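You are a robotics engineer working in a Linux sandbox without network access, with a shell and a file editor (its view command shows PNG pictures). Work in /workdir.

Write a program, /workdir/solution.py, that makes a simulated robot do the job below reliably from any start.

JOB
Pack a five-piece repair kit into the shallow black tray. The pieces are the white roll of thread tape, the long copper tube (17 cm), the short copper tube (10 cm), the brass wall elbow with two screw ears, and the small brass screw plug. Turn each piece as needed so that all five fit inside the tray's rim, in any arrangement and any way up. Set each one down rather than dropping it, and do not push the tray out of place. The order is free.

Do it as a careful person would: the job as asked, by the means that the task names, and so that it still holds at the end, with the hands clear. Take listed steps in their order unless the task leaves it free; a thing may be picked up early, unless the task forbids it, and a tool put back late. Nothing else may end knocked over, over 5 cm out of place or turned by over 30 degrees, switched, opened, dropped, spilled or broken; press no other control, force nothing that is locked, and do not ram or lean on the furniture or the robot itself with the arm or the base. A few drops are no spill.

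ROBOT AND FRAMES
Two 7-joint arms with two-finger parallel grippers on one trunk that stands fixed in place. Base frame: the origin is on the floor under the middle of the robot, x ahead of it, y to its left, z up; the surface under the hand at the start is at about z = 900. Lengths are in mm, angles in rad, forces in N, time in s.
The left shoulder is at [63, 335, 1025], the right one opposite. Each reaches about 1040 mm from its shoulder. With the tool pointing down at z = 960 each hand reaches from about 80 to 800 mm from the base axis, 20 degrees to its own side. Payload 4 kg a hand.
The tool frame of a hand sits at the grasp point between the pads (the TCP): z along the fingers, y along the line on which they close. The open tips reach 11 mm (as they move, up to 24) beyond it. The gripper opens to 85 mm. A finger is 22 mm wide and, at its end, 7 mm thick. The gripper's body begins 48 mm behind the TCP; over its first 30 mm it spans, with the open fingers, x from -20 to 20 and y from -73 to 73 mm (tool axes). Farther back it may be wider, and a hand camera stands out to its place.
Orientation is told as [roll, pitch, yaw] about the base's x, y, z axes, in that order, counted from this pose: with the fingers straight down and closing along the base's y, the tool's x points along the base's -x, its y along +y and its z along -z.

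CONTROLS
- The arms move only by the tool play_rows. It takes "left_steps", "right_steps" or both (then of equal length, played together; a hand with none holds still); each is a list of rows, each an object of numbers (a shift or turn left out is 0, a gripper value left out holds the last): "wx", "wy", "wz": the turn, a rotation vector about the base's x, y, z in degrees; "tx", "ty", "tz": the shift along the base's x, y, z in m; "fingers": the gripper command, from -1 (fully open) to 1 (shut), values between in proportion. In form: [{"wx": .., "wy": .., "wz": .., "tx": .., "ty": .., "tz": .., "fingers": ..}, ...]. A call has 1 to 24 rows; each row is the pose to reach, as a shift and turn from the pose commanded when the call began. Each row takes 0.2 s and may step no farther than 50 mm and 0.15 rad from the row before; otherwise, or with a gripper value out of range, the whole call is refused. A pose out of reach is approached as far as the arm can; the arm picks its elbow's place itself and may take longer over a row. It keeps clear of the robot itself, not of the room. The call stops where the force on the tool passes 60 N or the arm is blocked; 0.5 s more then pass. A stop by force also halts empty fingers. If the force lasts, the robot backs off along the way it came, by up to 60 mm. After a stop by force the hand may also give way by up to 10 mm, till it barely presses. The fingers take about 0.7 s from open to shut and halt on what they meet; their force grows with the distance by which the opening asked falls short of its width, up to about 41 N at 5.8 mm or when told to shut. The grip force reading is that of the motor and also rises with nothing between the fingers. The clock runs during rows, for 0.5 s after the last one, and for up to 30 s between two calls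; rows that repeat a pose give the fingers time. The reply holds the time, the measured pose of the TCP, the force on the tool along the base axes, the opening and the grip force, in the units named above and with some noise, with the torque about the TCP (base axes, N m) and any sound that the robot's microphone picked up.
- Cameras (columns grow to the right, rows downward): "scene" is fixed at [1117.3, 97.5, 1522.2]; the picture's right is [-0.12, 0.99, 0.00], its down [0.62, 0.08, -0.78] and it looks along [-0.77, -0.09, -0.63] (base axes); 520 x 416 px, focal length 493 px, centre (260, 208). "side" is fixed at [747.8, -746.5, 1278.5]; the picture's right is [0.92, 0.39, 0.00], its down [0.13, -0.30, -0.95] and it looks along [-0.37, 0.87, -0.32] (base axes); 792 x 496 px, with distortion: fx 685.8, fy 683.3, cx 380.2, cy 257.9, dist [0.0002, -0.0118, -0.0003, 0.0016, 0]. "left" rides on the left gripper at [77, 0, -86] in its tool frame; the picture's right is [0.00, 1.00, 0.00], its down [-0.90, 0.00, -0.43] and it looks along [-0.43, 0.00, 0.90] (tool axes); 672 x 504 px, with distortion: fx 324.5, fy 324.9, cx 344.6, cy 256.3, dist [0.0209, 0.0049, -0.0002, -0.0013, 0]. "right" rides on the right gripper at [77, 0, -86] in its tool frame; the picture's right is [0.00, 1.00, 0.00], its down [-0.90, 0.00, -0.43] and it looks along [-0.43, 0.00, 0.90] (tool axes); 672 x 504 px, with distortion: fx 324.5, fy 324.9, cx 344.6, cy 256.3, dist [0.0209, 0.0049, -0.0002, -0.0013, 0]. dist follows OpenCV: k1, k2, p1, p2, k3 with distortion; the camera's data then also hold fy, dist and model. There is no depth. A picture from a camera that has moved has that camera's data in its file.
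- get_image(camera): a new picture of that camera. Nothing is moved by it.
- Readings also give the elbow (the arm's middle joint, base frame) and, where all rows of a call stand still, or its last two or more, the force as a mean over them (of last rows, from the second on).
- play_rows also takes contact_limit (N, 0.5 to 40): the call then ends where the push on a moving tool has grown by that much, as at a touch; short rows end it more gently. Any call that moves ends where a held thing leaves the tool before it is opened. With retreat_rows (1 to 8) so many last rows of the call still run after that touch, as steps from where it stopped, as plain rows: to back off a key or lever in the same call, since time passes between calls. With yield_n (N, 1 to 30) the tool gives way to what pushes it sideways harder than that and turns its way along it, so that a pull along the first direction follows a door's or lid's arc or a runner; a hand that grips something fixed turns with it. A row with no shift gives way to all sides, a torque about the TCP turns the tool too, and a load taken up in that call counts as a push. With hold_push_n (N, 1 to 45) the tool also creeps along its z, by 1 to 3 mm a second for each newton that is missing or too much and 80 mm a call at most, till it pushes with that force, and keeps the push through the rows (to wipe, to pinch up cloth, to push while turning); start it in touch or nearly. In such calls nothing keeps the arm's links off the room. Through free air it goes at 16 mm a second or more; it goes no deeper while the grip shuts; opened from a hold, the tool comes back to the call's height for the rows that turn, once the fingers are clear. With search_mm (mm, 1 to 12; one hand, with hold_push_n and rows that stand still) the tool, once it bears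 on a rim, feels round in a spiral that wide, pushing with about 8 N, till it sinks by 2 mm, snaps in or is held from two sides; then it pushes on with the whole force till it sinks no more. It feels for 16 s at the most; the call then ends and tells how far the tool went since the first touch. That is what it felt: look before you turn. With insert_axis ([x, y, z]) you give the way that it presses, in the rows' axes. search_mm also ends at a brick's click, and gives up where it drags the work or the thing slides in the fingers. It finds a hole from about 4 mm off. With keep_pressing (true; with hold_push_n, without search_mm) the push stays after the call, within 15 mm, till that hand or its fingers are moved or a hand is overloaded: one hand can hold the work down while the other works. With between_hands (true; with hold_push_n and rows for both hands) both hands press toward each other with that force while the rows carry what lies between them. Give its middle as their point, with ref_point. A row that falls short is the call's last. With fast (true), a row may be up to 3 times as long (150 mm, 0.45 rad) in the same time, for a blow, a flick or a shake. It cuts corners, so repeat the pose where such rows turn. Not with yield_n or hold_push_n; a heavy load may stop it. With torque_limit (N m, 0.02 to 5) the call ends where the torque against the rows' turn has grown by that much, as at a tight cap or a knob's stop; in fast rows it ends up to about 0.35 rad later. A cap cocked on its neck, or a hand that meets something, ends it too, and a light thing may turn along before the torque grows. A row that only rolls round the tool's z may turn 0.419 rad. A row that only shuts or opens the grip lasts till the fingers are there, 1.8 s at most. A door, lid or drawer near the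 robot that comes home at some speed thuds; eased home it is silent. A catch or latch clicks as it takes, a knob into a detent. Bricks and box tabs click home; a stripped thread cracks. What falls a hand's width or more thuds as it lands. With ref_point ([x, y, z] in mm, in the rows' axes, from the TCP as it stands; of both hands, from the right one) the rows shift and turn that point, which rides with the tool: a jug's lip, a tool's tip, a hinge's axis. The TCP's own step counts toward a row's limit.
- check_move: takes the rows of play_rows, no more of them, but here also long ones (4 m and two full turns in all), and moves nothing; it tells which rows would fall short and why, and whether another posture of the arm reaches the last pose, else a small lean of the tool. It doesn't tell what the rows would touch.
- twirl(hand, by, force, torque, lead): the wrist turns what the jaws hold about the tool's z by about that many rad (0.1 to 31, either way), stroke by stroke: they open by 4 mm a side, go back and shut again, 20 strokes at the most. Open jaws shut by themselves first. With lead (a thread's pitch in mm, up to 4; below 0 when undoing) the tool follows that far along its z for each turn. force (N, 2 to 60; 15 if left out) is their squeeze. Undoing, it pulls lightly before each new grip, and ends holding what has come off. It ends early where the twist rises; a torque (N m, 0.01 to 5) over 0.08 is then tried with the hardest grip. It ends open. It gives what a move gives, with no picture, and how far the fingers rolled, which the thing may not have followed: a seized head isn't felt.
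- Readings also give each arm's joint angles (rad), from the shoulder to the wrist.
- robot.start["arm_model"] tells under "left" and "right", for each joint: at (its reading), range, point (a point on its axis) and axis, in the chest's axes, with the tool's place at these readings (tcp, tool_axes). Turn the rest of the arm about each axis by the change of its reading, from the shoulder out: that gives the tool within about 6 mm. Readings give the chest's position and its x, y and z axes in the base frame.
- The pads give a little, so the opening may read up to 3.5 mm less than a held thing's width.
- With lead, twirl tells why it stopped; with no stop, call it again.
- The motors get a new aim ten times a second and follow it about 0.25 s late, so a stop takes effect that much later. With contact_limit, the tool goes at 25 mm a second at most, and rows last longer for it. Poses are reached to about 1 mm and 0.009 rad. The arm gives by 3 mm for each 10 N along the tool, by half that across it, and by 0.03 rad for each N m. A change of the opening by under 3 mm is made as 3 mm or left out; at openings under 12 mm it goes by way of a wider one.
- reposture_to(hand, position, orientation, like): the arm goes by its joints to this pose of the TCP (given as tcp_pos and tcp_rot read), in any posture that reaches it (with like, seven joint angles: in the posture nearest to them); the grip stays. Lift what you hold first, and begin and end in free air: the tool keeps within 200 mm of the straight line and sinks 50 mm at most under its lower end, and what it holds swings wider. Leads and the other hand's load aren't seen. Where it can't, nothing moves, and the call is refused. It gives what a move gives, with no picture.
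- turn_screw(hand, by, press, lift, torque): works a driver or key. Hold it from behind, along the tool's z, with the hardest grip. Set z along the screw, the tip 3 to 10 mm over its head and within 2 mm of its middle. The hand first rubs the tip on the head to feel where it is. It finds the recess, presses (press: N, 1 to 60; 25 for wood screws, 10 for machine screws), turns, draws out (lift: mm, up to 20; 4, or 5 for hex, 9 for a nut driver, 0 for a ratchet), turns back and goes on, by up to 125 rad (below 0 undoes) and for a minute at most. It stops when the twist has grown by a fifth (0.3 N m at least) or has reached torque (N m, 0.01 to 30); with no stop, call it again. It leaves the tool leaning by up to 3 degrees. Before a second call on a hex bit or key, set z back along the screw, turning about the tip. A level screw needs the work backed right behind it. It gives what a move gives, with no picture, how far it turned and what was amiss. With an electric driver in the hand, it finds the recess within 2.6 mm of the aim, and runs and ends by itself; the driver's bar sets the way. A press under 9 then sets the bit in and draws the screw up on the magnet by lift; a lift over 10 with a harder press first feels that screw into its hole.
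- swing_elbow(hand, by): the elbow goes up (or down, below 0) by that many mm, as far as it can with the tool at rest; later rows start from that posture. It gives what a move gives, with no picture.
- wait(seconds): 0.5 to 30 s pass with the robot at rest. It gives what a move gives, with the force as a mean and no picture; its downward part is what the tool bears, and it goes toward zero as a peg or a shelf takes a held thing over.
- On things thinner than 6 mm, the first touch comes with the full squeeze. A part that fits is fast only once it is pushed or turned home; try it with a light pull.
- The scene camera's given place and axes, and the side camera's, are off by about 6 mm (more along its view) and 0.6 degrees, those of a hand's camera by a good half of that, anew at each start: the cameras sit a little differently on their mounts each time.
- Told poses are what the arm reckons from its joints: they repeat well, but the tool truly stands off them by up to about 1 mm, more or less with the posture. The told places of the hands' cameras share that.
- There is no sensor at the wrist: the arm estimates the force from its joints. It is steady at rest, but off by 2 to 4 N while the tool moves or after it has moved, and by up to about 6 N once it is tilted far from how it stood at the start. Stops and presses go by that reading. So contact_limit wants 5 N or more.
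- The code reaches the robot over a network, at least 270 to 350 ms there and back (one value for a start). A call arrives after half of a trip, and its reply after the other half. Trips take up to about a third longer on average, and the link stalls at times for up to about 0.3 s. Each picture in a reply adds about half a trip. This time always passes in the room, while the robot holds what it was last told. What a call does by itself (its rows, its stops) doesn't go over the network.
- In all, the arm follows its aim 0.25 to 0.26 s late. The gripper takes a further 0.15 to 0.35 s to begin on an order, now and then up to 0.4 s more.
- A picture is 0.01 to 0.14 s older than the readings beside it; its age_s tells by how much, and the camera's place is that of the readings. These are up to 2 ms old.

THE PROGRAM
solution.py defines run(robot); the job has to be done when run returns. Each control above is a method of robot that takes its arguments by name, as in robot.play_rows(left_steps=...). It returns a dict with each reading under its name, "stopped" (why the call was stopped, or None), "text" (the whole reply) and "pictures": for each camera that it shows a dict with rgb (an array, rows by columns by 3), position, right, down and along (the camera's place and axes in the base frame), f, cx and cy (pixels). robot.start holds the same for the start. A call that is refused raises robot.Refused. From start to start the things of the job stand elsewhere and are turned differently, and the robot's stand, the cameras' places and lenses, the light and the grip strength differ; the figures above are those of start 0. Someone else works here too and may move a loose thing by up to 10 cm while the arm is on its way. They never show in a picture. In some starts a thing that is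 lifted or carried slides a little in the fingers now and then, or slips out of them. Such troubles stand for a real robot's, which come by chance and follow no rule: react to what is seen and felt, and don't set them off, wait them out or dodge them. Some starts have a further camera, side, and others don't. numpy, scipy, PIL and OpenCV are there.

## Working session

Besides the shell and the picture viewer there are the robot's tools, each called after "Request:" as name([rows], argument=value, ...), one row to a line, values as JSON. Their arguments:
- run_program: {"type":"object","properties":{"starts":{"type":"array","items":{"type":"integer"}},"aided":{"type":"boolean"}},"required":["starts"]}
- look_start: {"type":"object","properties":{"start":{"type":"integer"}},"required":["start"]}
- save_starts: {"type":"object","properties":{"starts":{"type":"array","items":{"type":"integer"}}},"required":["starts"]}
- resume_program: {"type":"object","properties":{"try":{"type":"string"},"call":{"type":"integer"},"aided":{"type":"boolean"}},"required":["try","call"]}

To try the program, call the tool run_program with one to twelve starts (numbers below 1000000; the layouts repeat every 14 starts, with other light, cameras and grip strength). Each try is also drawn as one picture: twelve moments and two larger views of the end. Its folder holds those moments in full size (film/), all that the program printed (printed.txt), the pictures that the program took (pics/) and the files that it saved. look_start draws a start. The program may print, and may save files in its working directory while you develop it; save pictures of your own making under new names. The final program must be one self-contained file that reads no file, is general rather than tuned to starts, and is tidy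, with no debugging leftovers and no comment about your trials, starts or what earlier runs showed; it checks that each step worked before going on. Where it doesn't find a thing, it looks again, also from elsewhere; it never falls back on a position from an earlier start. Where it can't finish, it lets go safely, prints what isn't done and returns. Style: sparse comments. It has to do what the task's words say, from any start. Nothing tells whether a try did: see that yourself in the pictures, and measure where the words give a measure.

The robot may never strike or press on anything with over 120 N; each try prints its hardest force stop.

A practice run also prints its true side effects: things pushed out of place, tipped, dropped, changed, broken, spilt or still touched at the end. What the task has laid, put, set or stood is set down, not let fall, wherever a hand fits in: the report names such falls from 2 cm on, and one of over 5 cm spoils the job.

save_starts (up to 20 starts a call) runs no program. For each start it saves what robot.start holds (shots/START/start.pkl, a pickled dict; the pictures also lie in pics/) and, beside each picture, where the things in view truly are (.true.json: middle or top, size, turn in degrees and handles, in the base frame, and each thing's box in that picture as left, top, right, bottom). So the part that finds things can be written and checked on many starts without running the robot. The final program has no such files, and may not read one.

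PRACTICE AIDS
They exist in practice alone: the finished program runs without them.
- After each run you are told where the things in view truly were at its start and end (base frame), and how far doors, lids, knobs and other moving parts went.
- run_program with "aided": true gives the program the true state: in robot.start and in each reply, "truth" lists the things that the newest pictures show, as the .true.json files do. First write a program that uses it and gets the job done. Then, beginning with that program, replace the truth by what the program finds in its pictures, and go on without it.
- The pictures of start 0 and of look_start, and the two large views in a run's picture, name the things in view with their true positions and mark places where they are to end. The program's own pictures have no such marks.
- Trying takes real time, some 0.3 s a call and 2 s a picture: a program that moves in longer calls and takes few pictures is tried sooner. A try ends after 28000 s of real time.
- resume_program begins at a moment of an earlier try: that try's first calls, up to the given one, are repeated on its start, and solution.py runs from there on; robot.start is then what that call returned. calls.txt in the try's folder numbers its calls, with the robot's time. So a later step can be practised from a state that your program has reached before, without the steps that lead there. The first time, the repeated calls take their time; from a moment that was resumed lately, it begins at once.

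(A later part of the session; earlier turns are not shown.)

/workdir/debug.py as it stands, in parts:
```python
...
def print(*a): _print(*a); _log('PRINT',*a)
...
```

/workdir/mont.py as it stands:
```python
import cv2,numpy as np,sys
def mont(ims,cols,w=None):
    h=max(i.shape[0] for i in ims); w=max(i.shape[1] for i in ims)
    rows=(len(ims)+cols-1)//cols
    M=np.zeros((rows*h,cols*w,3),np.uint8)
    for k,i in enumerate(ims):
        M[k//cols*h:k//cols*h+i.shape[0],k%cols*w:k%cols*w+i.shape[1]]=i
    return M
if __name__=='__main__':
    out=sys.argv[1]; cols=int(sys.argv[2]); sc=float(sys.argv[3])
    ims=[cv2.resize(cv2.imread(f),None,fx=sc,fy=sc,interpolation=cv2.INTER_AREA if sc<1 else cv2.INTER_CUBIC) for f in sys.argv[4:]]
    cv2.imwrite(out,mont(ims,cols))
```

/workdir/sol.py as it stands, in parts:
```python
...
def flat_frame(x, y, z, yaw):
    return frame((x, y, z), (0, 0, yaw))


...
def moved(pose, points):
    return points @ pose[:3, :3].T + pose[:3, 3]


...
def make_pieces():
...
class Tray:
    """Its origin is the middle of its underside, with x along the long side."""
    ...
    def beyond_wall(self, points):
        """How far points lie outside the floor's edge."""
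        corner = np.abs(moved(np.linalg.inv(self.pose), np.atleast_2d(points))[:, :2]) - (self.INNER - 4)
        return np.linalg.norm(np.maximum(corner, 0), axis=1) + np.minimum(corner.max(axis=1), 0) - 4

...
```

```bash
cd /workdir && cat > t36.py <<'EOF'
from off import *
# start: tray(x,y,yaw), tape(x,y), long(x,y,yaw), short(x,y,yaw), elbow(x,y,yaw), plug(x,y)
D={200:(500,-165,-82,520,-116,490,-167,98,465,-127,-83,536,-220,83,469,-232),
201:(441,-142,63,487,-114,432,-138,-118,434,-94,-117,441,-210,63,377,-177),
202:(499,-138,-140,483,-189,494,-130,40,449,-142,-140,565,-124,40,521,-68),
203:(480,-110,-90,506,-65,470,-112,90,450,-67,-90,511,-171,90,441,-173),
204:(442,-132,56,489,-112,435,-127,-124,442,-82,-124,435,-201,-124,373,-161),
205:(486,-135,-10,437,-155,492,-126,170,451,-100,170,540,-175,20,555,-105),
206:(486,-178,-2,441,-205,487,-170,-2,445,-148,-3,543,-211,-168,550,-142),
207:(492,-212,1,447,-240,491,-203,-179,451,-185,0,552,-244,-179,554,-170),
208:(511,-116,-14,461,-132,513,-108,-15,479,-79,-15,561,-160,15,580,-93),
209:(385,-127,-46,333,-116,393,-123,134,377,-78,-45,405,-192,-46,457,-143),
210:(400,-178,-86,424,-131,391,-180,94,369,-138,94,436,-237,-86,365,-243),
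211:(525,-199,89,555,-155,517,-200,89,498,-157,89,557,-262,-91,484,-262),
212:(437,7,99,457,57,429,4,-80,402,43,-81,477,-47,99,408,-62),
213:(439,-129,-69,451,-77,432,-134,-69,398,-101,111,489,-172,126,425,-201)}
P={p.name:p for p in S.make_pieces()}; r=np.radians
for k,d in D.items():
    t=S.Tray(); t.pose=S.flat_frame(d[0],d[1],900,r(d[2])); out=[]
    for n,(x,y,a) in (('tape',(*d[3:5],0)),('long tube',d[5:8]),('short tube',d[8:11]),('elbow',d[11:14]),('plug',(*d[14:16],0))):
        c=P[n].corners; c=c-(c.min(0)+c.max(0))/2
        out.append(-t.beyond_wall(S.moved(S.flat_frame(x,y,0,r(a)),c)).max())
    print(k,np.round(out,1))
EOF
python3 t36.py; cat runs/023_start210/calls.txt | grep -n -i -E "stop|left the" | head
```

```text
200 [4.6 9.4 2.4 5.4 8. ]
201 [3.  9.4 5.4 4.8 6.9]
202 [2.5 8.7 4.1 4.8 8.6]
203 [5.2 8.  2.  4.4 9. ]
204 [3.4 9.8 3.5 3.7 7. ]
205 [3.  5.7 4.5 4.6 6.5]
206 [2.7 9.3 2.8 3.8 9.8]
207 [4.  9.2 4.3 3.5 7.1]
208 [3.6 9.9 4.9 4.3 9. ]
209 [1.4 7.3 4.1 4.7 7.3]
210 [4.  8.6 2.9 4.  8.6]
211 [2.  8.9 3.5 3.  8.1]
212 [3.6 8.2 4.  5.4 8.6]
213 [1.4 7.8 4.2 5.9 9.2]
```

View /workdir/runs/023_start210/film.png

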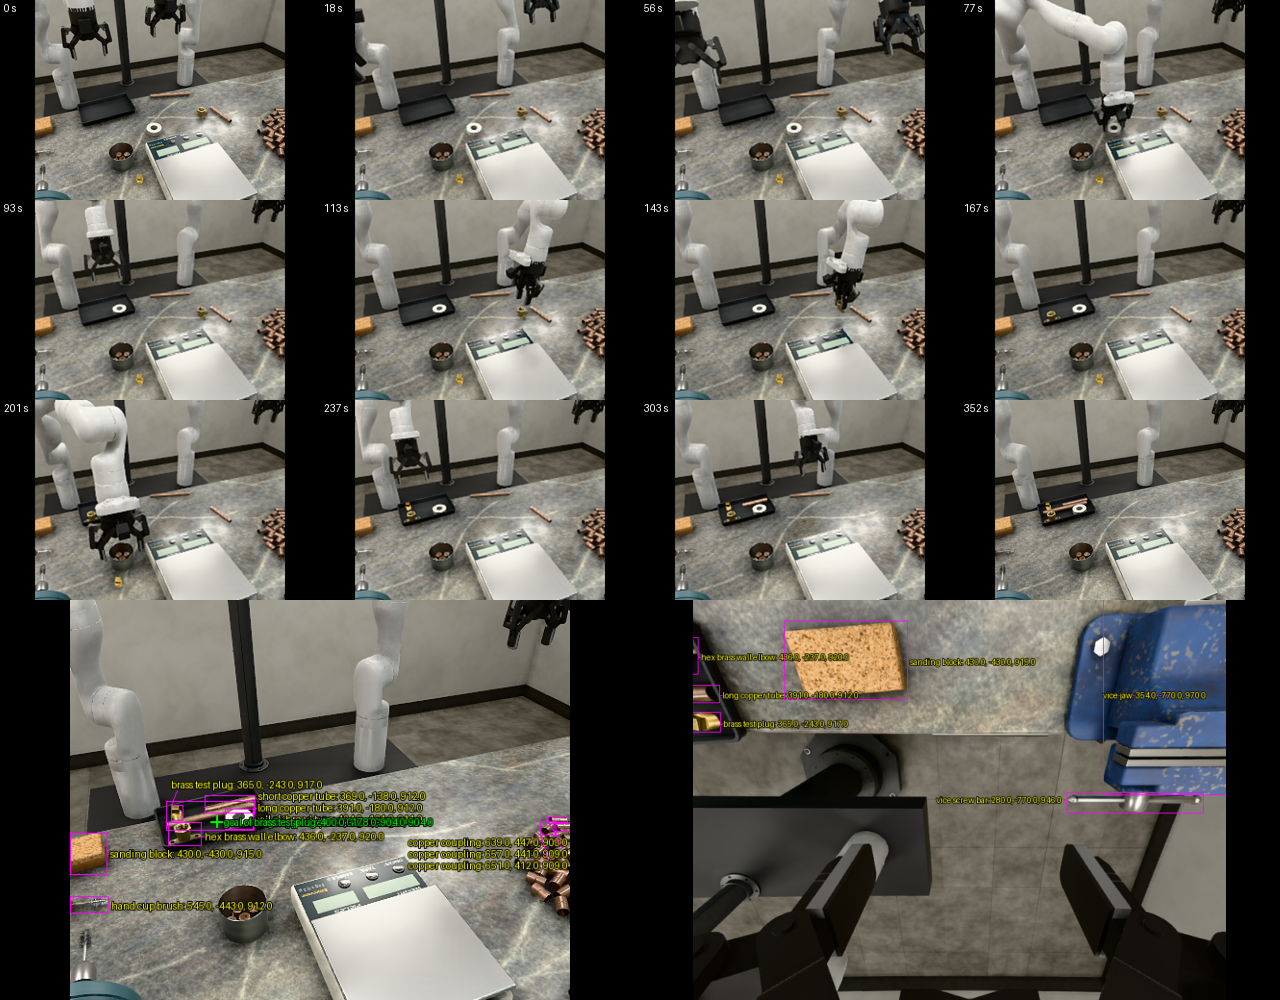

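Request:
run_program(starts=[3001,4117,5230,6342,7455,8569,9683,10794,21907,33020,44133,55246])

```text
start 3001: the program ran to its end; ended at 335 s after 179 calls; force stops 0; side effects: none; picture: runs/024_start3001/film.png
truly, at the start (base frame, mm): roll of thread tape middle [550.0, 53.0, 907.0], turned 84.0 degrees; tube tray top [441.0, -142.0, 904.0], turned 63.0 degrees; long copper tube middle [490.0, 116.0, 908.0], turned -172.0 degrees; short copper tube middle [384.0, 365.0, 908.0], turned 29.0 degrees; hex brass wall elbow middle [537.0, 188.0, 916.0], turned 157.0 degrees; brass test plug middle [721.0, -398.0, 913.0], turned -170.0 degrees; tube tray middle [441.0, -142.0, 911.0], turned 63.0 degrees; sanding block middle [430.0, -380.0, 915.0], turned -85.0 degrees; scale power key middle [685.0, 120.0, 947.0], slid to -0.0 (shut 0.0, open 2.0); tare key middle [685.0, 75.0, 947.0], slid to -0.0 (shut 0.0, open 2.0); sample key middle [685.0, 28.0, 947.0], slid to -0.0 (shut 0.0, open 2.0); hand cup brush middle [545.0, -393.0, 912.0], turned 82.0 degrees; new copper end cap middle [650.0, -131.0, 911.0], turned 110.0 degrees
truly, at the end (base frame, mm): roll of thread tape middle [486.0, -113.0, 911.0], turned 123.0 degrees; tube tray top [441.0, -142.0, 904.0], turned 63.0 degrees; long copper tube middle [431.0, -139.0, 912.0], turned 63.0 degrees; short copper tube middle [433.0, -93.0, 912.0], turned -117.0 degrees; hex brass wall elbow middle [441.0, -209.0, 920.0], turned 63.0 degrees; brass test plug middle [377.0, -179.0, 917.0], turned 114.0 degrees; vice jaw middle [354.0, -720.0, 970.0], slid to 0.0 (shut 0.0, open 80.0); vice screw bar middle [280.0, -720.0, 946.0], turned to 0.0 degrees (shut 0.0, open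 200.0); sanding block middle [430.0, -380.0, 915.0], turned -85.0 degrees; batch card middle [560.0, -520.0, 900.0], turned 0.0 degrees; hand cup brush middle [545.0, -393.0, 912.0], turned 82.0 degrees; copper coupling middle [639.0, 497.0, 909.0], turned -113.0 degrees; copper coupling middle [660.0, 520.0, 909.0], turned -109.0 degrees; copper coupling middle [657.0, 491.0, 909.0], turned -111.0 degrees; copper coupling middle [651.0, 462.0, 909.0], turned -67.0 degrees; rubber stamp middle [680.0, -590.0, 939.0], turned -90.0 degrees
truly, parts that move: scale power key slides from 0 (shut) to 2 (open) mm: -0 at the start, -0 to -0 on the way, -0 at the end; tare key slides from 0 (shut) to 2 (open) mm: -0 at the start, -0 to -0 on the way, -0 at the end; sample key slides from 0 (shut) to 2 (open) mm: -0 at the start, -0 to -0 on the way, -0 at the end; brusher spindle brush turns from 0 (shut) to 360 (open) degrees: 0 at the start, 0 to 0 on the way, 0 at the end; brusher switch turns from -11 (shut) to 11 (open) degrees: -11 at the start, -11 to -11 on the way, -11 at the end; vice jaw slides from 0 (shut) to 80 (open) mm: 0 at the start, 0 to 0 on the way, 0 at the end; vice screw bar turns from 0 (shut) to 200 (open) degrees: 0 at the start, 0 to 0 on the way, 0 at the end
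All five pieces are in the tray.

start 4117: the program ran to its end; ended at 327 s after 188 calls; force stops 0; side effects: none; picture: runs/024_start4117/film.png
truly, at the start (base frame, mm): roll of thread tape middle [499.0, -33.0, 907.0], turned 22.0 degrees; tube tray top [525.0, -199.0, 904.0], turned 89.0 degrees; long copper tube middle [438.0, 202.0, 908.0], turned 123.0 degrees; short copper tube middle [491.0, 403.0, 908.0], turned -36.0 degrees; hex brass wall elbow middle [391.0, -12.0, 916.0], turned -92.0 degrees; brass test plug middle [375.0, -264.0, 913.0], turned 53.0 degrees; tube tray middle [525.0, -199.0, 911.0], turned 89.0 degrees; sanding block middle [430.0, -380.0, 915.0], turned -85.0 degrees; hand cup brush middle [545.0, -393.0, 912.0], turned 82.0 degrees; new copper end cap middle [650.0, -131.0, 911.0], turned 110.0 degrees; new copper end cap middle [670.0, -146.0, 911.0], turned -90.0 degrees; new copper end cap middle [658.0, -109.0, 911.0], turned 60.0 degrees; tin of end caps middle [670.0, -125.0, 925.0], turned -90.0 degrees; new copper end cap middle [670.0, -125.0, 911.0], turned 160.0 degrees; new copper end cap middle [689.0, -131.0, 911.0], turned -40.0 degrees; new copper end cap middle [682.0, -109.0, 911.0], turned 10.0 degrees
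truly, at the end (base frame, mm): roll of thread tape middle [553.0, -155.0, 911.0], turned 91.0 degrees; tube tray top [525.0, -199.0, 904.0], turned 89.0 degrees; long copper tube middle [515.0, -199.0, 912.0], turned 89.0 degrees; short copper tube middle [495.0, -158.0, 912.0], turned 89.0 degrees; hex brass wall elbow middle [557.0, -261.0, 920.0], turned -91.0 degrees; brass test plug middle [484.0, -261.0, 917.0], turned 136.0 degrees; vice jaw middle [354.0, -720.0, 970.0], slid to 0.0 (shut 0.0, open 80.0); vice screw bar middle [280.0, -720.0, 946.0], turned to 0.0 degrees (shut 0.0, open 200.0); sanding block middle [430.0, -380.0, 915.0], turned -85.0 degrees; batch card middle [560.0, -520.0, 900.0], turned 0.0 degrees; hand cup brush middle [545.0, -393.0, 912.0], turned 82.0 degrees; rubber stamp middle [680.0, -590.0, 939.0], turned -90.0 degrees; copper coupling middle [675.0, 406.0, 909.0], turned -90.0 degrees
truly, parts that move: brusher spindle brush turns from 0 (shut) to 360 (open) degrees: 0 at the start, 0 to 0 on the way, 0 at the end; brusher switch turns from -11 (shut) to 11 (open) degrees: -11 at the start, -11 to -11 on the way, -11 at the end; scale power key slides from 0 (shut) to 2 (open) mm: -0 at the start, -0 to -0 on the way, -0 at the end; tare key slides from 0 (shut) to 2 (open) mm: -0 at the start, -0 to -0 on the way, -0 at the end; sample key slides from 0 (shut) to 2 (open) mm: -0 at the start, -0 to -0 on the way, -0 at the end; vice jaw slides from 0 (shut) to 80 (open) mm: 0 at the start, 0 to 0 on the way, 0 at the end; vice screw bar turns from 0 (shut) to 200 (open) degrees: 0 at the start, 0 to 0 on the way, 0 at the end
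tape: it is no longer where it was seen
All five pieces are in the tray.

start 5230: the program ran to its end; ended at 366 s after 208 calls; force stops 0; side effects: none; picture: runs/024_start5230/film.png
truly, at the start (base frame, mm): roll of thread tape middle [515.0, 87.0, 907.0], turned 52.0 degrees; tube tray top [442.0, -132.0, 904.0], turned 56.0 degrees; long copper tube middle [383.0, 129.0, 908.0], turned 66.0 degrees; short copper tube middle [519.0, 370.0, 908.0], turned 21.0 degrees; hex brass wall elbow middle [482.0, 193.0, 916.0], turned -140.0 degrees; brass test plug middle [491.0, -294.0, 913.0], turned 86.0 degrees; tube tray middle [442.0, -132.0, 911.0], turned 56.0 degrees; scale power key middle [685.0, 120.0, 947.0], slid to -0.0 (shut 0.0, open 2.0); tare key middle [685.0, 75.0, 947.0], slid to -0.0 (shut 0.0, open 2.0); sample key middle [685.0, 28.0, 947.0], slid to -0.0 (shut 0.0, open 2.0); sanding block middle [430.0, -380.0, 915.0], turned -85.0 degrees; copper coupling middle [711.0, 356.0, 909.0], turned -93.0 degrees; copper coupling middle [675.0, 406.0, 909.0], turned -90.0 degrees; copper coupling middle [697.0, 402.0, 909.0], turned -71.0 degrees; copper coupling middle [673.0, 429.0, 909.0], turned 178.0 degrees; copper slip coupling middle [719.0, 383.0, 909.0], turned -163.0 degrees
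truly, at the end (base frame, mm): roll of thread tape middle [490.0, -111.0, 911.0], turned 7.0 degrees; tube tray top [442.0, -132.0, 904.0], turned 56.0 degrees; long copper tube middle [434.0, -127.0, 912.0], turned 56.0 degrees; short copper tube middle [440.0, -84.0, 912.0], turned -124.0 degrees; hex brass wall elbow middle [434.0, -200.0, 920.0], turned -125.0 degrees; brass test plug middle [373.0, -160.0, 917.0], turned -91.0 degrees; vice jaw middle [354.0, -720.0, 970.0], slid to 0.0 (shut 0.0, open 80.0); vice screw bar middle [280.0, -720.0, 946.0], turned to 0.0 degrees (shut 0.0, open 200.0); sanding block middle [430.0, -380.0, 915.0], turned -85.0 degrees; batch card middle [560.0, -520.0, 900.0], turned 0.0 degrees; hand cup brush middle [545.0, -393.0, 912.0], turned 82.0 degrees; copper coupling middle [639.0, 497.0, 909.0], turned -113.0 degrees; copper coupling middle [660.0, 520.0, 909.0], turned -109.0 degrees; copper coupling middle [657.0, 491.0, 909.0], turned -111.0 degrees; copper coupling middle [651.0, 462.0, 909.0], turned -67.0 degrees; rubber stamp middle [680.0, -590.0, 939.0], turned -90.0 degrees
truly, parts that move: scale power key slides from 0 (shut) to 2 (open) mm: -0 at the start, -0 to -0 on the way, -0 at the end; tare key slides from 0 (shut) to 2 (open) mm: -0 at the start, -0 to -0 on the way, -0 at the end; sample key slides from 0 (shut) to 2 (open) mm: -0 at the start, -0 to -0 on the way, -0 at the end; brusher spindle brush turns from 0 (shut) to 360 (open) degrees: 0 at the start, 0 to 0 on the way, 0 at the end; brusher switch turns from -11 (shut) to 11 (open) degrees: -11 at the start, -11 to -11 on the way, -11 at the end; vice jaw slides from 0 (shut) to 80 (open) mm: 0 at the start, 0 to 0 on the way, 0 at the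 end; vice screw bar turns from 0 (shut) to 200 (open) degrees: 0 at the start, 0 to 0 on the way, 0 at the end
elbow: the left arm stopped: stopped in row 3 (left hand): the held thing left the tool; the commanded pose is now the measured one
All five pieces are in the tray.

start 6342: the program ran to its end; ended at 318 s after 177 calls; force stops 0; side effects: none; picture: runs/024_start6342/film.png
truly, at the start (base frame, mm): roll of thread tape middle [571.0, -41.0, 907.0], turned 173.0 degrees; tube tray top [400.0, -178.0, 904.0], turned -86.0 degrees; long copper tube middle [389.0, 95.0, 908.0], turned 77.0 degrees; short copper tube middle [579.0, 223.0, 908.0], turned -168.0 degrees; hex brass wall elbow middle [552.0, 158.0, 916.0], turned -172.0 degrees; brass test plug middle [753.0, -146.0, 913.0], turned 65.0 degrees; scale power key middle [685.0, 70.0, 947.0], slid to -0.0 (shut 0.0, open 2.0); tare key middle [685.0, 25.0, 947.0], slid to -0.0 (shut 0.0, open 2.0); sample key middle [685.0, -22.0, 947.0], slid to -0.0 (shut 0.0, open 2.0); tube tray middle [400.0, -178.0, 911.0], turned -86.0 degrees; copper coupling middle [711.0, 306.0, 909.0], turned -93.0 degrees; copper coupling middle [675.0, 356.0, 909.0], turned -90.0 degrees; new copper end cap middle [658.0, -159.0, 911.0], turned 60.0 degrees; copper coupling middle [697.0, 352.0, 909.0], turned -71.0 degrees; sanding block middle [430.0, -430.0, 915.0], turned -85.0 degrees; copper coupling middle [673.0, 379.0, 909.0], turned 178.0 degrees
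truly, at the end (base frame, mm): roll of thread tape middle [426.0, -130.0, 911.0], turned 180.0 degrees; tube tray top [400.0, -178.0, 904.0], turned -86.0 degrees; long copper tube middle [390.0, -180.0, 912.0], turned 94.0 degrees; short copper tube middle [369.0, -139.0, 912.0], turned 94.0 degrees; hex brass wall elbow middle [436.0, -236.0, 920.0], turned -86.0 degrees; brass test plug middle [366.0, -242.0, 917.0], turned 32.0 degrees; vice jaw middle [354.0, -770.0, 970.0], slid to 0.0 (shut 0.0, open 80.0); sanding block middle [430.0, -430.0, 915.0], turned -85.0 degrees; vice screw bar middle [280.0, -770.0, 946.0], turned to 0.0 degrees (shut 0.0, open 200.0); hand cup brush middle [545.0, -443.0, 912.0], turned 82.0 degrees; copper coupling middle [639.0, 447.0, 909.0], turned -113.0 degrees; copper coupling middle [660.0, 470.0, 909.0], turned -109.0 degrees; copper slip coupling middle [668.0, 497.0, 909.0], turned -110.0 degrees; copper coupling middle [657.0, 441.0, 909.0], turned -111.0 degrees; copper coupling middle [651.0, 412.0, 909.0], turned -67.0 degrees; copper coupling middle [685.0, 521.0, 909.0], turned -176.0 degrees
truly, parts that move: scale power key slides from 0 (shut) to 2 (open) mm: -0 at the start, -0 to -0 on the way, -0 at the end; tare key slides from 0 (shut) to 2 (open) mm: -0 at the start, -0 to -0 on the way, -0 at the end; sample key slides from 0 (shut) to 2 (open) mm: -0 at the start, -0 to -0 on the way, -0 at the end; brusher spindle brush turns from 0 (shut) to 360 (open) degrees: 0 at the start, 0 to 0 on the way, 0 at the end; brusher switch turns from -11 (shut) to 11 (open) degrees: -11 at the start, -11 to -11 on the way, -11 at the end; vice jaw slides from 0 (shut) to 80 (open) mm: 0 at the start, 0 to 0 on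 the way, 0 at the end; vice screw bar turns from 0 (shut) to 200 (open) degrees: 0 at the start, 0 to 0 on the way, 0 at the end
All five pieces are in the tray.

start 7455: the program ran to its end; ended at 298 s after 179 calls; force stops 0; side effects: none; picture: runs/024_start7455/film.png
truly, at the start (base frame, mm): roll of thread tape middle [395.0, 228.0, 907.0], turned -61.0 degrees; tube tray top [480.0, -110.0, 904.0], turned -90.0 degrees; long copper tube middle [397.0, 82.0, 908.0], turned 137.0 degrees; short copper tube middle [574.0, 385.0, 908.0], turned -145.0 degrees; hex brass wall elbow middle [572.0, 222.0, 916.0], turned 101.0 degrees; brass test plug middle [692.0, -414.0, 913.0], turned 99.0 degrees; tube tray middle [480.0, -110.0, 911.0], turned -90.0 degrees; sanding block middle [430.0, -330.0, 915.0], turned -85.0 degrees; hand cup brush middle [545.0, -343.0, 912.0], turned 82.0 degrees; new copper end cap middle [670.0, -96.0, 911.0], turned -90.0 degrees; tin of end caps middle [670.0, -75.0, 925.0], turned -90.0 degrees; new copper end cap middle [670.0, -75.0, 911.0], turned 160.0 degrees; new copper end cap middle [689.0, -81.0, 911.0], turned -40.0 degrees; new copper end cap middle [682.0, -59.0, 911.0], turned 10.0 degrees; brusher spindle brush middle [771.0, -260.0, 1025.0], turned to 0.0 degrees (shut 0.0, open 360.0); tare key middle [685.0, 125.0, 947.0], slid to -0.0 (shut 0.0, open 2.0)
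truly, at the end (base frame, mm): roll of thread tape middle [507.0, -65.0, 911.0], turned -105.0 degrees; tube tray top [480.0, -110.0, 904.0], turned -90.0 degrees; long copper tube middle [471.0, -112.0, 912.0], turned 90.0 degrees; short copper tube middle [450.0, -70.0, 912.0], turned 90.0 degrees; hex brass wall elbow middle [512.0, -171.0, 920.0], turned 90.0 degrees; brass test plug middle [441.0, -173.0, 917.0], turned 129.0 degrees; vice jaw middle [354.0, -670.0, 970.0], slid to 0.0 (shut 0.0, open 80.0); vice screw bar middle [280.0, -670.0, 946.0], turned to 0.0 degrees (shut 0.0, open 200.0); sanding block middle [430.0, -330.0, 915.0], turned -85.0 degrees; batch card middle [560.0, -470.0, 900.0], turned 0.0 degrees; hand cup brush middle [545.0, -343.0, 912.0], turned 82.0 degrees; copper coupling middle [651.0, 512.0, 909.0], turned -67.0 degrees; rubber stamp middle [680.0, -540.0, 939.0], turned -90.0 degrees; copper coupling middle [675.0, 534.0, 909.0], turned -112.0 degrees; copper coupling middle [674.0, 503.0, 909.0], turned -90.0 degrees; copper coupling middle [673.0, 479.0, 909.0], turned 178.0 degrees
truly, parts that move: brusher spindle brush turns from 0 (shut) to 360 (open) degrees: 0 at the start, 0 to 0 on the way, 0 at the end; tare key slides from 0 (shut) to 2 (open) mm: -0 at the start, -0 to -0 on the way, -0 at the end; scale power key slides from 0 (shut) to 2 (open) mm: -0 at the start, -0 to -0 on the way, -0 at the end; brusher switch turns from -11 (shut) to 11 (open) degrees: -11 at the start, -11 to -11 on the way, -11 at the end; sample key slides from 0 (shut) to 2 (open) mm: -0 at the start, -0 to -0 on the way, -0 at the end; vice jaw slides from 0 (shut) to 80 (open) mm: 0 at the start, 0 to 0 on the way, 0 at the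 end; vice screw bar turns from 0 (shut) to 200 (open) degrees: 0 at the start, 0 to 0 on the way, 0 at the end; top drawer of the right unit slides from 0 (shut) to 475 (open) mm: 0 at the start, 0 to 0 on the way, 0 at the end
All five pieces are in the tray.

start 8569: the program ran to its end; ended at 283 s after 174 calls; force stops 0; side effects: none; picture: runs/024_start8569/film.png
truly, at the start (base frame, mm): roll of thread tape middle [499.0, -33.0, 907.0], turned 22.0 degrees; tube tray top [525.0, -199.0, 904.0], turned 89.0 degrees; long copper tube middle [438.0, 202.0, 908.0], turned 123.0 degrees; short copper tube middle [491.0, 403.0, 908.0], turned -36.0 degrees; hex brass wall elbow middle [391.0, -12.0, 916.0], turned -92.0 degrees; brass test plug middle [375.0, -264.0, 913.0], turned 53.0 degrees; tube tray middle [525.0, -199.0, 911.0], turned 89.0 degrees; sanding block middle [430.0, -380.0, 915.0], turned -85.0 degrees; hand cup brush middle [545.0, -393.0, 912.0], turned 82.0 degrees; new copper end cap middle [651.0, -131.0, 911.0], turned 110.0 degrees; new copper end cap middle [670.0, -146.0, 911.0], turned -90.0 degrees; tin of end caps middle [670.0, -125.0, 925.0], turned -90.0 degrees; new copper end cap middle [658.0, -108.0, 911.0], turned 60.0 degrees; new copper end cap middle [670.0, -125.0, 911.0], turned 160.0 degrees; scale power key middle [685.0, 120.0, 947.0], slid to -0.0 (shut 0.0, open 2.0); tare key middle [685.0, 75.0, 947.0], slid to -0.0 (shut 0.0, open 2.0)
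truly, at the end (base frame, mm): roll of thread tape middle [555.0, -155.0, 911.0], turned 21.0 degrees; tube tray top [525.0, -199.0, 904.0], turned 89.0 degrees; long copper tube middle [517.0, -200.0, 912.0], turned 89.0 degrees; short copper tube middle [497.0, -157.0, 912.0], turned 89.0 degrees; hex brass wall elbow middle [556.0, -260.0, 920.0], turned -90.0 degrees; brass test plug middle [483.0, -261.0, 917.0], turned 127.0 degrees; vice jaw middle [355.0, -720.0, 970.0], slid to 0.0 (shut 0.0, open 80.0); vice screw bar middle [280.0, -720.0, 946.0], turned to 0.0 degrees (shut 0.0, open 200.0); sanding block middle [430.0, -380.0, 915.0], turned -85.0 degrees; batch card middle [560.0, -520.0, 900.0], turned 0.0 degrees; hand cup brush middle [545.0, -393.0, 912.0], turned 82.0 degrees; copper coupling middle [639.0, 497.0, 909.0], turned -113.0 degrees; copper coupling middle [660.0, 520.0, 909.0], turned -109.0 degrees; copper coupling middle [657.0, 491.0, 909.0], turned -111.0 degrees; copper coupling middle [651.0, 462.0, 909.0], turned -67.0 degrees; rubber stamp middle [680.0, -590.0, 939.0], turned -90.0 degrees
truly, parts that move: scale power key slides from 0 (shut) to 2 (open) mm: -0 at the start, -0 to -0 on the way, -0 at the end; tare key slides from 0 (shut) to 2 (open) mm: -0 at the start, -0 to -0 on the way, -0 at the end; brusher spindle brush turns from 0 (shut) to 360 (open) degrees: 0 at the start, 0 to 0 on the way, 0 at the end; brusher switch turns from -11 (shut) to 11 (open) degrees: -11 at the start, -11 to -11 on the way, -11 at the end; sample key slides from 0 (shut) to 2 (open) mm: -0 at the start, -0 to -0 on the way, -0 at the end; vice jaw slides from 0 (shut) to 80 (open) mm: 0 at the start, 0 to 0 on the way, 0 at the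 end; vice screw bar turns from 0 (shut) to 200 (open) degrees: 0 at the start, 0 to 0 on the way, 0 at the end
All five pieces are in the tray.

start 9683: the program ran to its end; ended at 342 s after 198 calls; force stops 0; side effects: none; picture: runs/024_start9683/film.png
truly, at the start (base frame, mm): roll of thread tape middle [520.0, 28.0, 907.0], turned 13.0 degrees; tube tray top [486.0, -135.0, 904.0], turned -10.0 degrees; long copper tube middle [382.0, 144.0, 908.0], turned -87.0 degrees; short copper tube middle [506.0, 469.0, 908.0], turned -57.0 degrees; hex brass wall elbow middle [498.0, 215.0, 916.0], turned 98.0 degrees; brass test plug middle [575.0, -288.0, 913.0], turned 178.0 degrees; tube tray middle [486.0, -135.0, 911.0], turned -10.0 degrees; sanding block middle [430.0, -380.0, 915.0], turned -85.0 degrees; new copper end cap middle [650.0, -131.0, 911.0], turned 110.0 degrees; new copper end cap middle [658.0, -109.0, 911.0], turned 60.0 degrees; tin of end caps middle [670.0, -125.0, 925.0], turned -90.0 degrees; scale power key middle [685.0, 120.0, 947.0], slid to -0.0 (shut 0.0, open 2.0); new copper end cap middle [670.0, -125.0, 911.0], turned 160.0 degrees; new copper end cap middle [670.0, -146.0, 911.0], turned -90.0 degrees; tare key middle [685.0, 75.0, 947.0], slid to -0.0 (shut 0.0, open 2.0); new copper end cap middle [682.0, -109.0, 911.0], turned 10.0 degrees
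truly, at the end (base frame, mm): roll of thread tape middle [436.0, -154.0, 911.0], turned -103.0 degrees; tube tray top [486.0, -135.0, 904.0], turned -10.0 degrees; long copper tube middle [488.0, -126.0, 912.0], turned 170.0 degrees; short copper tube middle [450.0, -100.0, 912.0], turned -10.0 degrees; hex brass wall elbow middle [540.0, -177.0, 920.0], turned -10.0 degrees; brass test plug middle [555.0, -106.0, 917.0], turned -151.0 degrees; vice jaw middle [354.0, -720.0, 970.0], slid to 0.0 (shut 0.0, open 80.0); vice screw bar middle [280.0, -720.0, 946.0], turned to 0.0 degrees (shut 0.0, open 200.0); sanding block middle [430.0, -380.0, 915.0], turned -85.0 degrees; hand cup brush middle [545.0, -393.0, 912.0], turned 82.0 degrees; copper coupling middle [639.0, 497.0, 909.0], turned -113.0 degrees; copper coupling middle [660.0, 520.0, 909.0], turned -109.0 degrees; copper coupling middle [657.0, 491.0, 909.0], turned -111.0 degrees; copper coupling middle [651.0, 462.0, 909.0], turned -67.0 degrees; copper slip coupling middle [668.0, 547.0, 909.0], turned -110.0 degrees; copper coupling middle [675.0, 484.0, 909.0], turned -112.0 degrees
truly, parts that move: scale power key slides from 0 (shut) to 2 (open) mm: -0 at the start, -0 to -0 on the way, -0 at the end; tare key slides from 0 (shut) to 2 (open) mm: -0 at the start, -0 to -0 on the way, -0 at the end; brusher spindle brush turns from 0 (shut) to 360 (open) degrees: 0 at the start, 0 to 0 on the way, 0 at the end; brusher switch turns from -11 (shut) to 11 (open) degrees: -11 at the start, -11 to -11 on the way, -11 at the end; sample key slides from 0 (shut) to 2 (open) mm: -0 at the start, -0 to -0 on the way, -0 at the end; vice jaw slides from 0 (shut) to 80 (open) mm: 0 at the start, 0 to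 0 on the way, 0 at the end; vice screw bar turns from 0 (shut) to 200 (open) degrees: 0 at the start, 0 to 0 on the way, 0 at the end
elbow: it is no longer where it was seen
All five pieces are in the tray.

start 10794: the program ran to its end; ended at 323 s after 179 calls; force stops 0; side effects: none; picture: runs/024_start10794/film.png
truly, at the start (base frame, mm): roll of thread tape middle [571.0, -41.0, 907.0], turned 173.0 degrees; tube tray top [400.0, -178.0, 904.0], turned -86.0 degrees; long copper tube middle [389.0, 95.0, 908.0], turned 77.0 degrees; short copper tube middle [579.0, 223.0, 908.0], turned -168.0 degrees; hex brass wall elbow middle [552.0, 158.0, 916.0], turned -172.0 degrees; brass test plug middle [753.0, -146.0, 913.0], turned 65.0 degrees; tube tray middle [400.0, -178.0, 911.0], turned -86.0 degrees; scale power key middle [685.0, 70.0, 947.0], slid to -0.0 (shut 0.0, open 2.0); tare key middle [685.0, 25.0, 947.0], slid to -0.0 (shut 0.0, open 2.0); sanding block middle [430.0, -430.0, 915.0], turned -85.0 degrees; sample key middle [685.0, -22.0, 947.0], slid to -0.0 (shut 0.0, open 2.0); new copper end cap middle [650.0, -181.0, 911.0], turned 110.0 degrees; new copper end cap middle [658.0, -159.0, 911.0], turned 60.0 degrees; tin of end caps middle [670.0, -175.0, 925.0], turned -90.0 degrees; new copper end cap middle [670.0, -196.0, 911.0], turned -90.0 degrees; new copper end cap middle [670.0, -175.0, 911.0], turned 160.0 degrees
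truly, at the end (base frame, mm): roll of thread tape middle [425.0, -132.0, 911.0], turned 179.0 degrees; tube tray top [401.0, -178.0, 904.0], turned -86.0 degrees; long copper tube middle [391.0, -179.0, 912.0], turned -86.0 degrees; short copper tube middle [370.0, -138.0, 912.0], turned 94.0 degrees; hex brass wall elbow middle [435.0, -235.0, 920.0], turned -86.0 degrees; brass test plug middle [371.0, -243.0, 917.0], turned 27.0 degrees; vice jaw middle [354.0, -770.0, 970.0], slid to 0.0 (shut 0.0, open 80.0); sanding block middle [430.0, -430.0, 915.0], turned -85.0 degrees; vice screw bar middle [280.0, -770.0, 946.0], turned to 0.0 degrees (shut 0.0, open 200.0); hand cup brush middle [545.0, -443.0, 912.0], turned 82.0 degrees; batch card middle [560.0, -570.0, 900.0], turned 0.0 degrees; copper coupling middle [639.0, 447.0, 909.0], turned -113.0 degrees; copper coupling middle [660.0, 470.0, 909.0], turned -109.0 degrees; copper slip coupling middle [668.0, 497.0, 909.0], turned -110.0 degrees; copper coupling middle [657.0, 441.0, 909.0], turned -111.0 degrees; copper coupling middle [651.0, 412.0, 909.0], turned -67.0 degrees
truly, parts that move: scale power key slides from 0 (shut) to 2 (open) mm: -0 at the start, -0 to -0 on the way, -0 at the end; tare key slides from 0 (shut) to 2 (open) mm: -0 at the start, -0 to -0 on the way, -0 at the end; sample key slides from 0 (shut) to 2 (open) mm: -0 at the start, -0 to -0 on the way, -0 at the end; brusher spindle brush turns from 0 (shut) to 360 (open) degrees: 0 at the start, 0 to 0 on the way, 0 at the end; brusher switch turns from -11 (shut) to 11 (open) degrees: -11 at the start, -11 to -11 on the way, -11 at the end; vice jaw slides from 0 (shut) to 80 (open) mm: 0 at the start, 0 to 0 on the way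, 0 at the end; vice screw bar turns from 0 (shut) to 200 (open) degrees: 0 at the start, 0 to 0 on the way, 0 at the end
All five pieces are in the tray.

start 21907: the program ran to its end; ended at 290 s after 174 calls; force stops 0; side effects: none; picture: runs/024_start21907/film.png
truly, at the start (base frame, mm): roll of thread tape middle [570.0, 69.0, 907.0], turned -130.0 degrees; tube tray top [492.0, -212.0, 904.0], turned 1.0 degrees; long copper tube middle [484.0, 62.0, 908.0], turned 94.0 degrees; short copper tube middle [564.0, 426.0, 908.0], turned 70.0 degrees; hex brass wall elbow middle [564.0, 142.0, 916.0], turned 177.0 degrees; brass test plug middle [770.0, -169.0, 913.0], turned -3.0 degrees; tube tray middle [492.0, -212.0, 911.0], turned 1.0 degrees; sanding block middle [430.0, -380.0, 915.0], turned -85.0 degrees; new copper end cap middle [650.0, -131.0, 911.0], turned 110.0 degrees; tin of end caps middle [670.0, -125.0, 925.0], turned -90.0 degrees; new copper end cap middle [670.0, -146.0, 911.0], turned -90.0 degrees; new copper end cap middle [670.0, -125.0, 911.0], turned 160.0 degrees; hand cup brush middle [545.0, -393.0, 912.0], turned 82.0 degrees; new copper end cap middle [682.0, -109.0, 911.0], turned 10.0 degrees; new copper end cap middle [689.0, -131.0, 911.0], turned -40.0 degrees; scale power key middle [685.0, 120.0, 947.0], slid to -0.0 (shut 0.0, open 2.0)
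truly, at the end (base frame, mm): roll of thread tape middle [448.0, -241.0, 911.0], turned -17.0 degrees; tube tray top [492.0, -212.0, 904.0], turned 1.0 degrees; long copper tube middle [493.0, -204.0, 912.0], turned -179.0 degrees; short copper tube middle [452.0, -184.0, 912.0], turned 0.0 degrees; hex brass wall elbow middle [552.0, -243.0, 920.0], turned -180.0 degrees; brass test plug middle [554.0, -171.0, 917.0], turned 80.0 degrees; vice jaw middle [354.0, -720.0, 970.0], slid to 0.0 (shut 0.0, open 80.0); vice screw bar middle [280.0, -720.0, 946.0], turned to 0.0 degrees (shut 0.0, open 200.0); sanding block middle [430.0, -380.0, 915.0], turned -85.0 degrees; batch card middle [560.0, -520.0, 900.0], turned 0.0 degrees; hand cup brush middle [545.0, -393.0, 912.0], turned 82.0 degrees; copper coupling middle [639.0, 497.0, 909.0], turned -113.0 degrees; copper coupling middle [660.0, 520.0, 909.0], turned -109.0 degrees; copper coupling middle [657.0, 491.0, 909.0], turned -111.0 degrees; rubber stamp middle [680.0, -590.0, 939.0], turned -90.0 degrees; copper coupling middle [651.0, 462.0, 909.0], turned -67.0 degrees
truly, parts that move: scale power key slides from 0 (shut) to 2 (open) mm: -0 at the start, -0 to -0 on the way, -0 at the end; brusher spindle brush turns from 0 (shut) to 360 (open) degrees: 0 at the start, 0 to 0 on the way, 0 at the end; brusher switch turns from -11 (shut) to 11 (open) degrees: -11 at the start, -11 to -11 on the way, -11 at the end; tare key slides from 0 (shut) to 2 (open) mm: -0 at the start, -0 to -0 on the way, -0 at the end; vice jaw slides from 0 (shut) to 80 (open) mm: 0 at the start, 0 to 0 on the way, 0 at the end; vice screw bar turns from 0 (shut) to 200 (open) degrees: 0 at the start, 0 to 0 on the way,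 0 at the end; sample key slides from 0 (shut) to 2 (open) mm: -0 at the start, -0 to -0 on the way, -0 at the end
All five pieces are in the tray.

start 33020: the program ran to its end; ended at 327 s after 184 calls; force stops 0; side effects: none; picture: runs/024_start33020/film.png
truly, at the start (base frame, mm): roll of thread tape middle [515.0, 87.0, 907.0], turned 52.0 degrees; tube tray top [442.0, -132.0, 904.0], turned 56.0 degrees; long copper tube middle [383.0, 129.0, 908.0], turned 66.0 degrees; short copper tube middle [519.0, 370.0, 908.0], turned 21.0 degrees; hex brass wall elbow middle [482.0, 193.0, 916.0], turned -140.0 degrees; brass test plug middle [491.0, -294.0, 913.0], turned 86.0 degrees; tube tray middle [442.0, -132.0, 911.0], turned 56.0 degrees; sanding block middle [430.0, -380.0, 915.0], turned -85.0 degrees; scale power key middle [685.0, 120.0, 947.0], slid to -0.0 (shut 0.0, open 2.0); tare key middle [685.0, 75.0, 947.0], slid to -0.0 (shut 0.0, open 2.0); sample key middle [685.0, 28.0, 947.0], slid to -0.0 (shut 0.0, open 2.0); new copper end cap middle [650.0, -131.0, 911.0], turned 110.0 degrees; hand cup brush middle [545.0, -393.0, 912.0], turned 82.0 degrees; new copper end cap middle [658.0, -109.0, 911.0], turned 60.0 degrees; tin of end caps middle [670.0, -125.0, 925.0], turned -90.0 degrees; new copper end cap middle [670.0, -146.0, 911.0], turned -90.0 degrees
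truly, at the end (base frame, mm): roll of thread tape middle [489.0, -112.0, 911.0], turned 17.0 degrees; tube tray top [442.0, -132.0, 904.0], turned 56.0 degrees; long copper tube middle [434.0, -128.0, 912.0], turned 55.0 degrees; short copper tube middle [440.0, -83.0, 912.0], turned -125.0 degrees; hex brass wall elbow middle [436.0, -201.0, 920.0], turned -124.0 degrees; brass test plug middle [374.0, -160.0, 917.0], turned -164.0 degrees; vice jaw middle [354.0, -720.0, 970.0], slid to 0.0 (shut 0.0, open 80.0); vice screw bar middle [280.0, -720.0, 946.0], turned to 0.0 degrees (shut 0.0, open 200.0); sanding block middle [430.0, -380.0, 915.0], turned -85.0 degrees; batch card middle [560.0, -520.0, 900.0], turned 0.0 degrees; hand cup brush middle [545.0, -393.0, 912.0], turned 82.0 degrees; copper coupling middle [639.0, 497.0, 909.0], turned -113.0 degrees; copper coupling middle [660.0, 520.0, 909.0], turned -109.0 degrees; copper coupling middle [657.0, 491.0, 909.0], turned -111.0 degrees; copper coupling middle [651.0, 462.0, 909.0], turned -67.0 degrees; copper slip coupling middle [668.0, 547.0, 909.0], turned -110.0 degrees
truly, parts that move: scale power key slides from 0 (shut) to 2 (open) mm: -0 at the start, -0 to -0 on the way, -0 at the end; tare key slides from 0 (shut) to 2 (open) mm: -0 at the start, -0 to -0 on the way, -0 at the end; sample key slides from 0 (shut) to 2 (open) mm: -0 at the start, -0 to -0 on the way, -0 at the end; brusher spindle brush turns from 0 (shut) to 360 (open) degrees: 0 at the start, 0 to 0 on the way, 0 at the end; brusher switch turns from -11 (shut) to 11 (open) degrees: -11 at the start, -11 to -11 on the way, -11 at the end; vice jaw slides from 0 (shut) to 80 (open) mm: 0 at the start, 0 to 0 on the way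, 0 at the end; vice screw bar turns from 0 (shut) to 200 (open) degrees: 0 at the start, 0 to 0 on the way, 0 at the end
All five pieces are in the tray.

start 44133: the program ran to its end; ended at 374 s after 216 calls; force stops 0; side effects: none; picture: runs/024_start44133/film.png
truly, at the start (base frame, mm): roll of thread tape middle [550.0, 53.0, 907.0], turned 84.0 degrees; tube tray top [441.0, -142.0, 904.0], turned 63.0 degrees; long copper tube middle [490.0, 116.0, 908.0], turned -172.0 degrees; short copper tube middle [384.0, 365.0, 908.0], turned 29.0 degrees; hex brass wall elbow middle [537.0, 188.0, 916.0], turned 157.0 degrees; brass test plug middle [721.0, -398.0, 913.0], turned -170.0 degrees; tube tray middle [441.0, -142.0, 911.0], turned 63.0 degrees; sanding block middle [430.0, -380.0, 915.0], turned -85.0 degrees; scale power key middle [685.0, 120.0, 947.0], slid to -0.0 (shut 0.0, open 2.0); new copper end cap middle [650.0, -131.0, 911.0], turned 110.0 degrees; tare key middle [685.0, 75.0, 947.0], slid to -0.0 (shut 0.0, open 2.0); tin of end caps middle [670.0, -125.0, 925.0], turned -90.0 degrees; new copper end cap middle [670.0, -146.0, 911.0], turned -90.0 degrees; new copper end cap middle [670.0, -125.0, 911.0], turned 160.0 degrees; sample key middle [685.0, 28.0, 947.0], slid to -0.0 (shut 0.0, open 2.0); new copper end cap middle [682.0, -109.0, 911.0], turned 10.0 degrees
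truly, at the end (base frame, mm): roll of thread tape middle [486.0, -116.0, 911.0], turned 63.0 degrees; tube tray top [441.0, -142.0, 904.0], turned 63.0 degrees; long copper tube middle [432.0, -140.0, 912.0], turned -118.0 degrees; short copper tube middle [433.0, -94.0, 912.0], turned -117.0 degrees; hex brass wall elbow middle [441.0, -210.0, 920.0], turned 63.0 degrees; brass test plug middle [377.0, -178.0, 917.0], turned 2.0 degrees; vice jaw middle [354.0, -720.0, 970.0], slid to 0.0 (shut 0.0, open 80.0); vice screw bar middle [280.0, -720.0, 946.0], turned to 0.0 degrees (shut 0.0, open 200.0); sanding block middle [430.0, -380.0, 915.0], turned -85.0 degrees; batch card middle [560.0, -520.0, 900.0], turned 0.0 degrees; hand cup brush middle [545.0, -393.0, 912.0], turned 82.0 degrees; copper coupling middle [639.0, 497.0, 909.0], turned -113.0 degrees; copper coupling middle [660.0, 520.0, 909.0], turned -109.0 degrees; copper coupling middle [657.0, 491.0, 909.0], turned -111.0 degrees; copper coupling middle [651.0, 462.0, 909.0], turned -67.0 degrees; rubber stamp middle [680.0, -590.0, 939.0], turned -90.0 degrees
truly, parts that move: scale power key slides from 0 (shut) to 2 (open) mm: -0 at the start, -0 to -0 on the way, -0 at the end; tare key slides from 0 (shut) to 2 (open) mm: -0 at the start, -0 to -0 on the way, -0 at the end; sample key slides from 0 (shut) to 2 (open) mm: -0 at the start, -0 to -0 on the way, -0 at the end; brusher spindle brush turns from 0 (shut) to 360 (open) degrees: 0 at the start, 0 to 0 on the way, 0 at the end; brusher switch turns from -11 (shut) to 11 (open) degrees: -11 at the start, -11 to -11 on the way, -11 at the end; vice jaw slides from 0 (shut) to 80 (open) mm: 0 at the start, 0 to 0 on the way, 0 at the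 end; vice screw bar turns from 0 (shut) to 200 (open) degrees: 0 at the start, 0 to 0 on the way, 0 at the end
plug: it is no longer where it was seen
plug: the right arm fell short
plug: the right arm fell short
All five pieces are in the tray.

start 55246: the program ran to its end; ended at 292 s after 178 calls; force stops 0; side effects: none; picture: runs/024_start55246/film.png
truly, at the start (base frame, mm): roll of thread tape middle [566.0, 67.0, 907.0], turned 118.0 degrees; tube tray top [437.0, 7.0, 904.0], turned 99.0 degrees; long copper tube middle [413.0, 255.0, 908.0], turned -88.0 degrees; short copper tube middle [414.0, 396.0, 908.0], turned 31.0 degrees; hex brass wall elbow middle [498.0, 192.0, 916.0], turned 156.0 degrees; brass test plug middle [587.0, -181.0, 913.0], turned -141.0 degrees; tube tray middle [437.0, 7.0, 911.0], turned 99.0 degrees; sanding block middle [430.0, -330.0, 915.0], turned -85.0 degrees; new copper end cap middle [650.0, -81.0, 911.0], turned 110.0 degrees; new copper end cap middle [658.0, -59.0, 911.0], turned 60.0 degrees; tin of end caps middle [670.0, -75.0, 925.0], turned -90.0 degrees; new copper end cap middle [670.0, -96.0, 911.0], turned -90.0 degrees; new copper end cap middle [670.0, -75.0, 911.0], turned 160.0 degrees; new copper end cap middle [682.0, -59.0, 911.0], turned 10.0 degrees; hand cup brush middle [545.0, -343.0, 912.0], turned 82.0 degrees; new copper end cap middle [689.0, -81.0, 911.0], turned -40.0 degrees
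truly, at the end (base frame, mm): roll of thread tape middle [461.0, 58.0, 911.0], turned -56.0 degrees; tube tray top [438.0, 7.0, 904.0], turned 99.0 degrees; long copper tube middle [432.0, 2.0, 912.0], turned -81.0 degrees; short copper tube middle [404.0, 45.0, 912.0], turned -81.0 degrees; hex brass wall elbow middle [479.0, -47.0, 920.0], turned 99.0 degrees; brass test plug middle [408.0, -61.0, 917.0], turned -133.0 degrees; vice jaw middle [354.0, -670.0, 970.0], slid to 0.0 (shut 0.0, open 80.0); vice screw bar middle [280.0, -670.0, 946.0], turned to 0.0 degrees (shut 0.0, open 200.0); sanding block middle [430.0, -330.0, 915.0], turned -85.0 degrees; batch card middle [560.0, -470.0, 900.0], turned 0.0 degrees; hand cup brush middle [545.0, -343.0, 912.0], turned 82.0 degrees; copper coupling middle [639.0, 547.0, 909.0], turned -113.0 degrees; copper coupling middle [651.0, 512.0, 909.0], turned -67.0 degrees; copper coupling middle [657.0, 541.0, 909.0], turned -111.0 degrees; rubber stamp middle [680.0, -540.0, 939.0], turned -90.0 degrees; copper coupling middle [674.0, 503.0, 909.0], turned -90.0 degrees
truly, parts that move: scale power key slides from 0 (shut) to 2 (open) mm: -0 at the start, -0 to -0 on the way, -0 at the end; tare key slides from 0 (shut) to 2 (open) mm: -0 at the start, -0 to -0 on the way, -0 at the end; brusher spindle brush turns from 0 (shut) to 360 (open) degrees: 0 at the start, 0 to 0 on the way, 0 at the end; brusher switch turns from -11 (shut) to 11 (open) degrees: -11 at the start, -11 to -11 on the way, -11 at the end; vice jaw slides from 0 (shut) to 80 (open) mm: 0 at the start, 0 to 0 on the way, 0 at the end; vice screw bar turns from 0 (shut) to 200 (open) degrees: 0 at the start, 0 to 0 on the way, 0 at the end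; sample key slides from 0 (shut) to 2 (open) mm: -0 at the start, -0 to -0 on the way, -0 at the end
All five pieces are in the tray.
```

```bash
cd /workdir && head -3 runs/024_start44133/calls.txt | cut -c1-300; awk '$1>=92 && $1<=135' runs/024_start44133/calls.txt | cut -c1-170
```

```text
1 0.5 s check_move
2 1.5 s play_rows
3 5.1 s play_rows
92 160.3 s get_image
93 161.6 s check_move
94 164.8 s play_rows
95 165.2 s get_image
96 166.6 s play_rows
97 167.0 s get_image
98 169.5 s check_move
99 171.2 s play_rows
100 171.6 s get_image
101 177.4 s play_rows
102 177.8 s get_image
103 178.4 s check_move
104 180.6 s play_rows
105 182.3 s play_rows
106 182.6 s get_image
107 184.1 s play_rows
108 184.4 s get_image
109 186.1 s check_move
110 187.9 s play_rows
111 188.2 s get_image
112 190.2 s play_rows
113 190.6 s check_move
114 192.6 s play_rows
115 192.9 s get_image
116 194.2 s play_rows
117 194.6 s check_move
118 195.7 s play_rows
119 199.7 s play_rows
120 206.0 s reposture_to
121 206.4 s check_move
122 207.7 s play_rows
123 208.1 s check_move
124 210.9 s play_rows
125 211.3 s get_image
126 212.7 s play_rows
127 213.0 s get_image
128 214.4 s check_move
129 218.0 s play_rows
130 218.4 s get_image
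131 222.0 s play_rows
132 222.4 s get_image
133 224.1 s play_rows
134 224.5 s check_move
135 226.0 s play_rows
```

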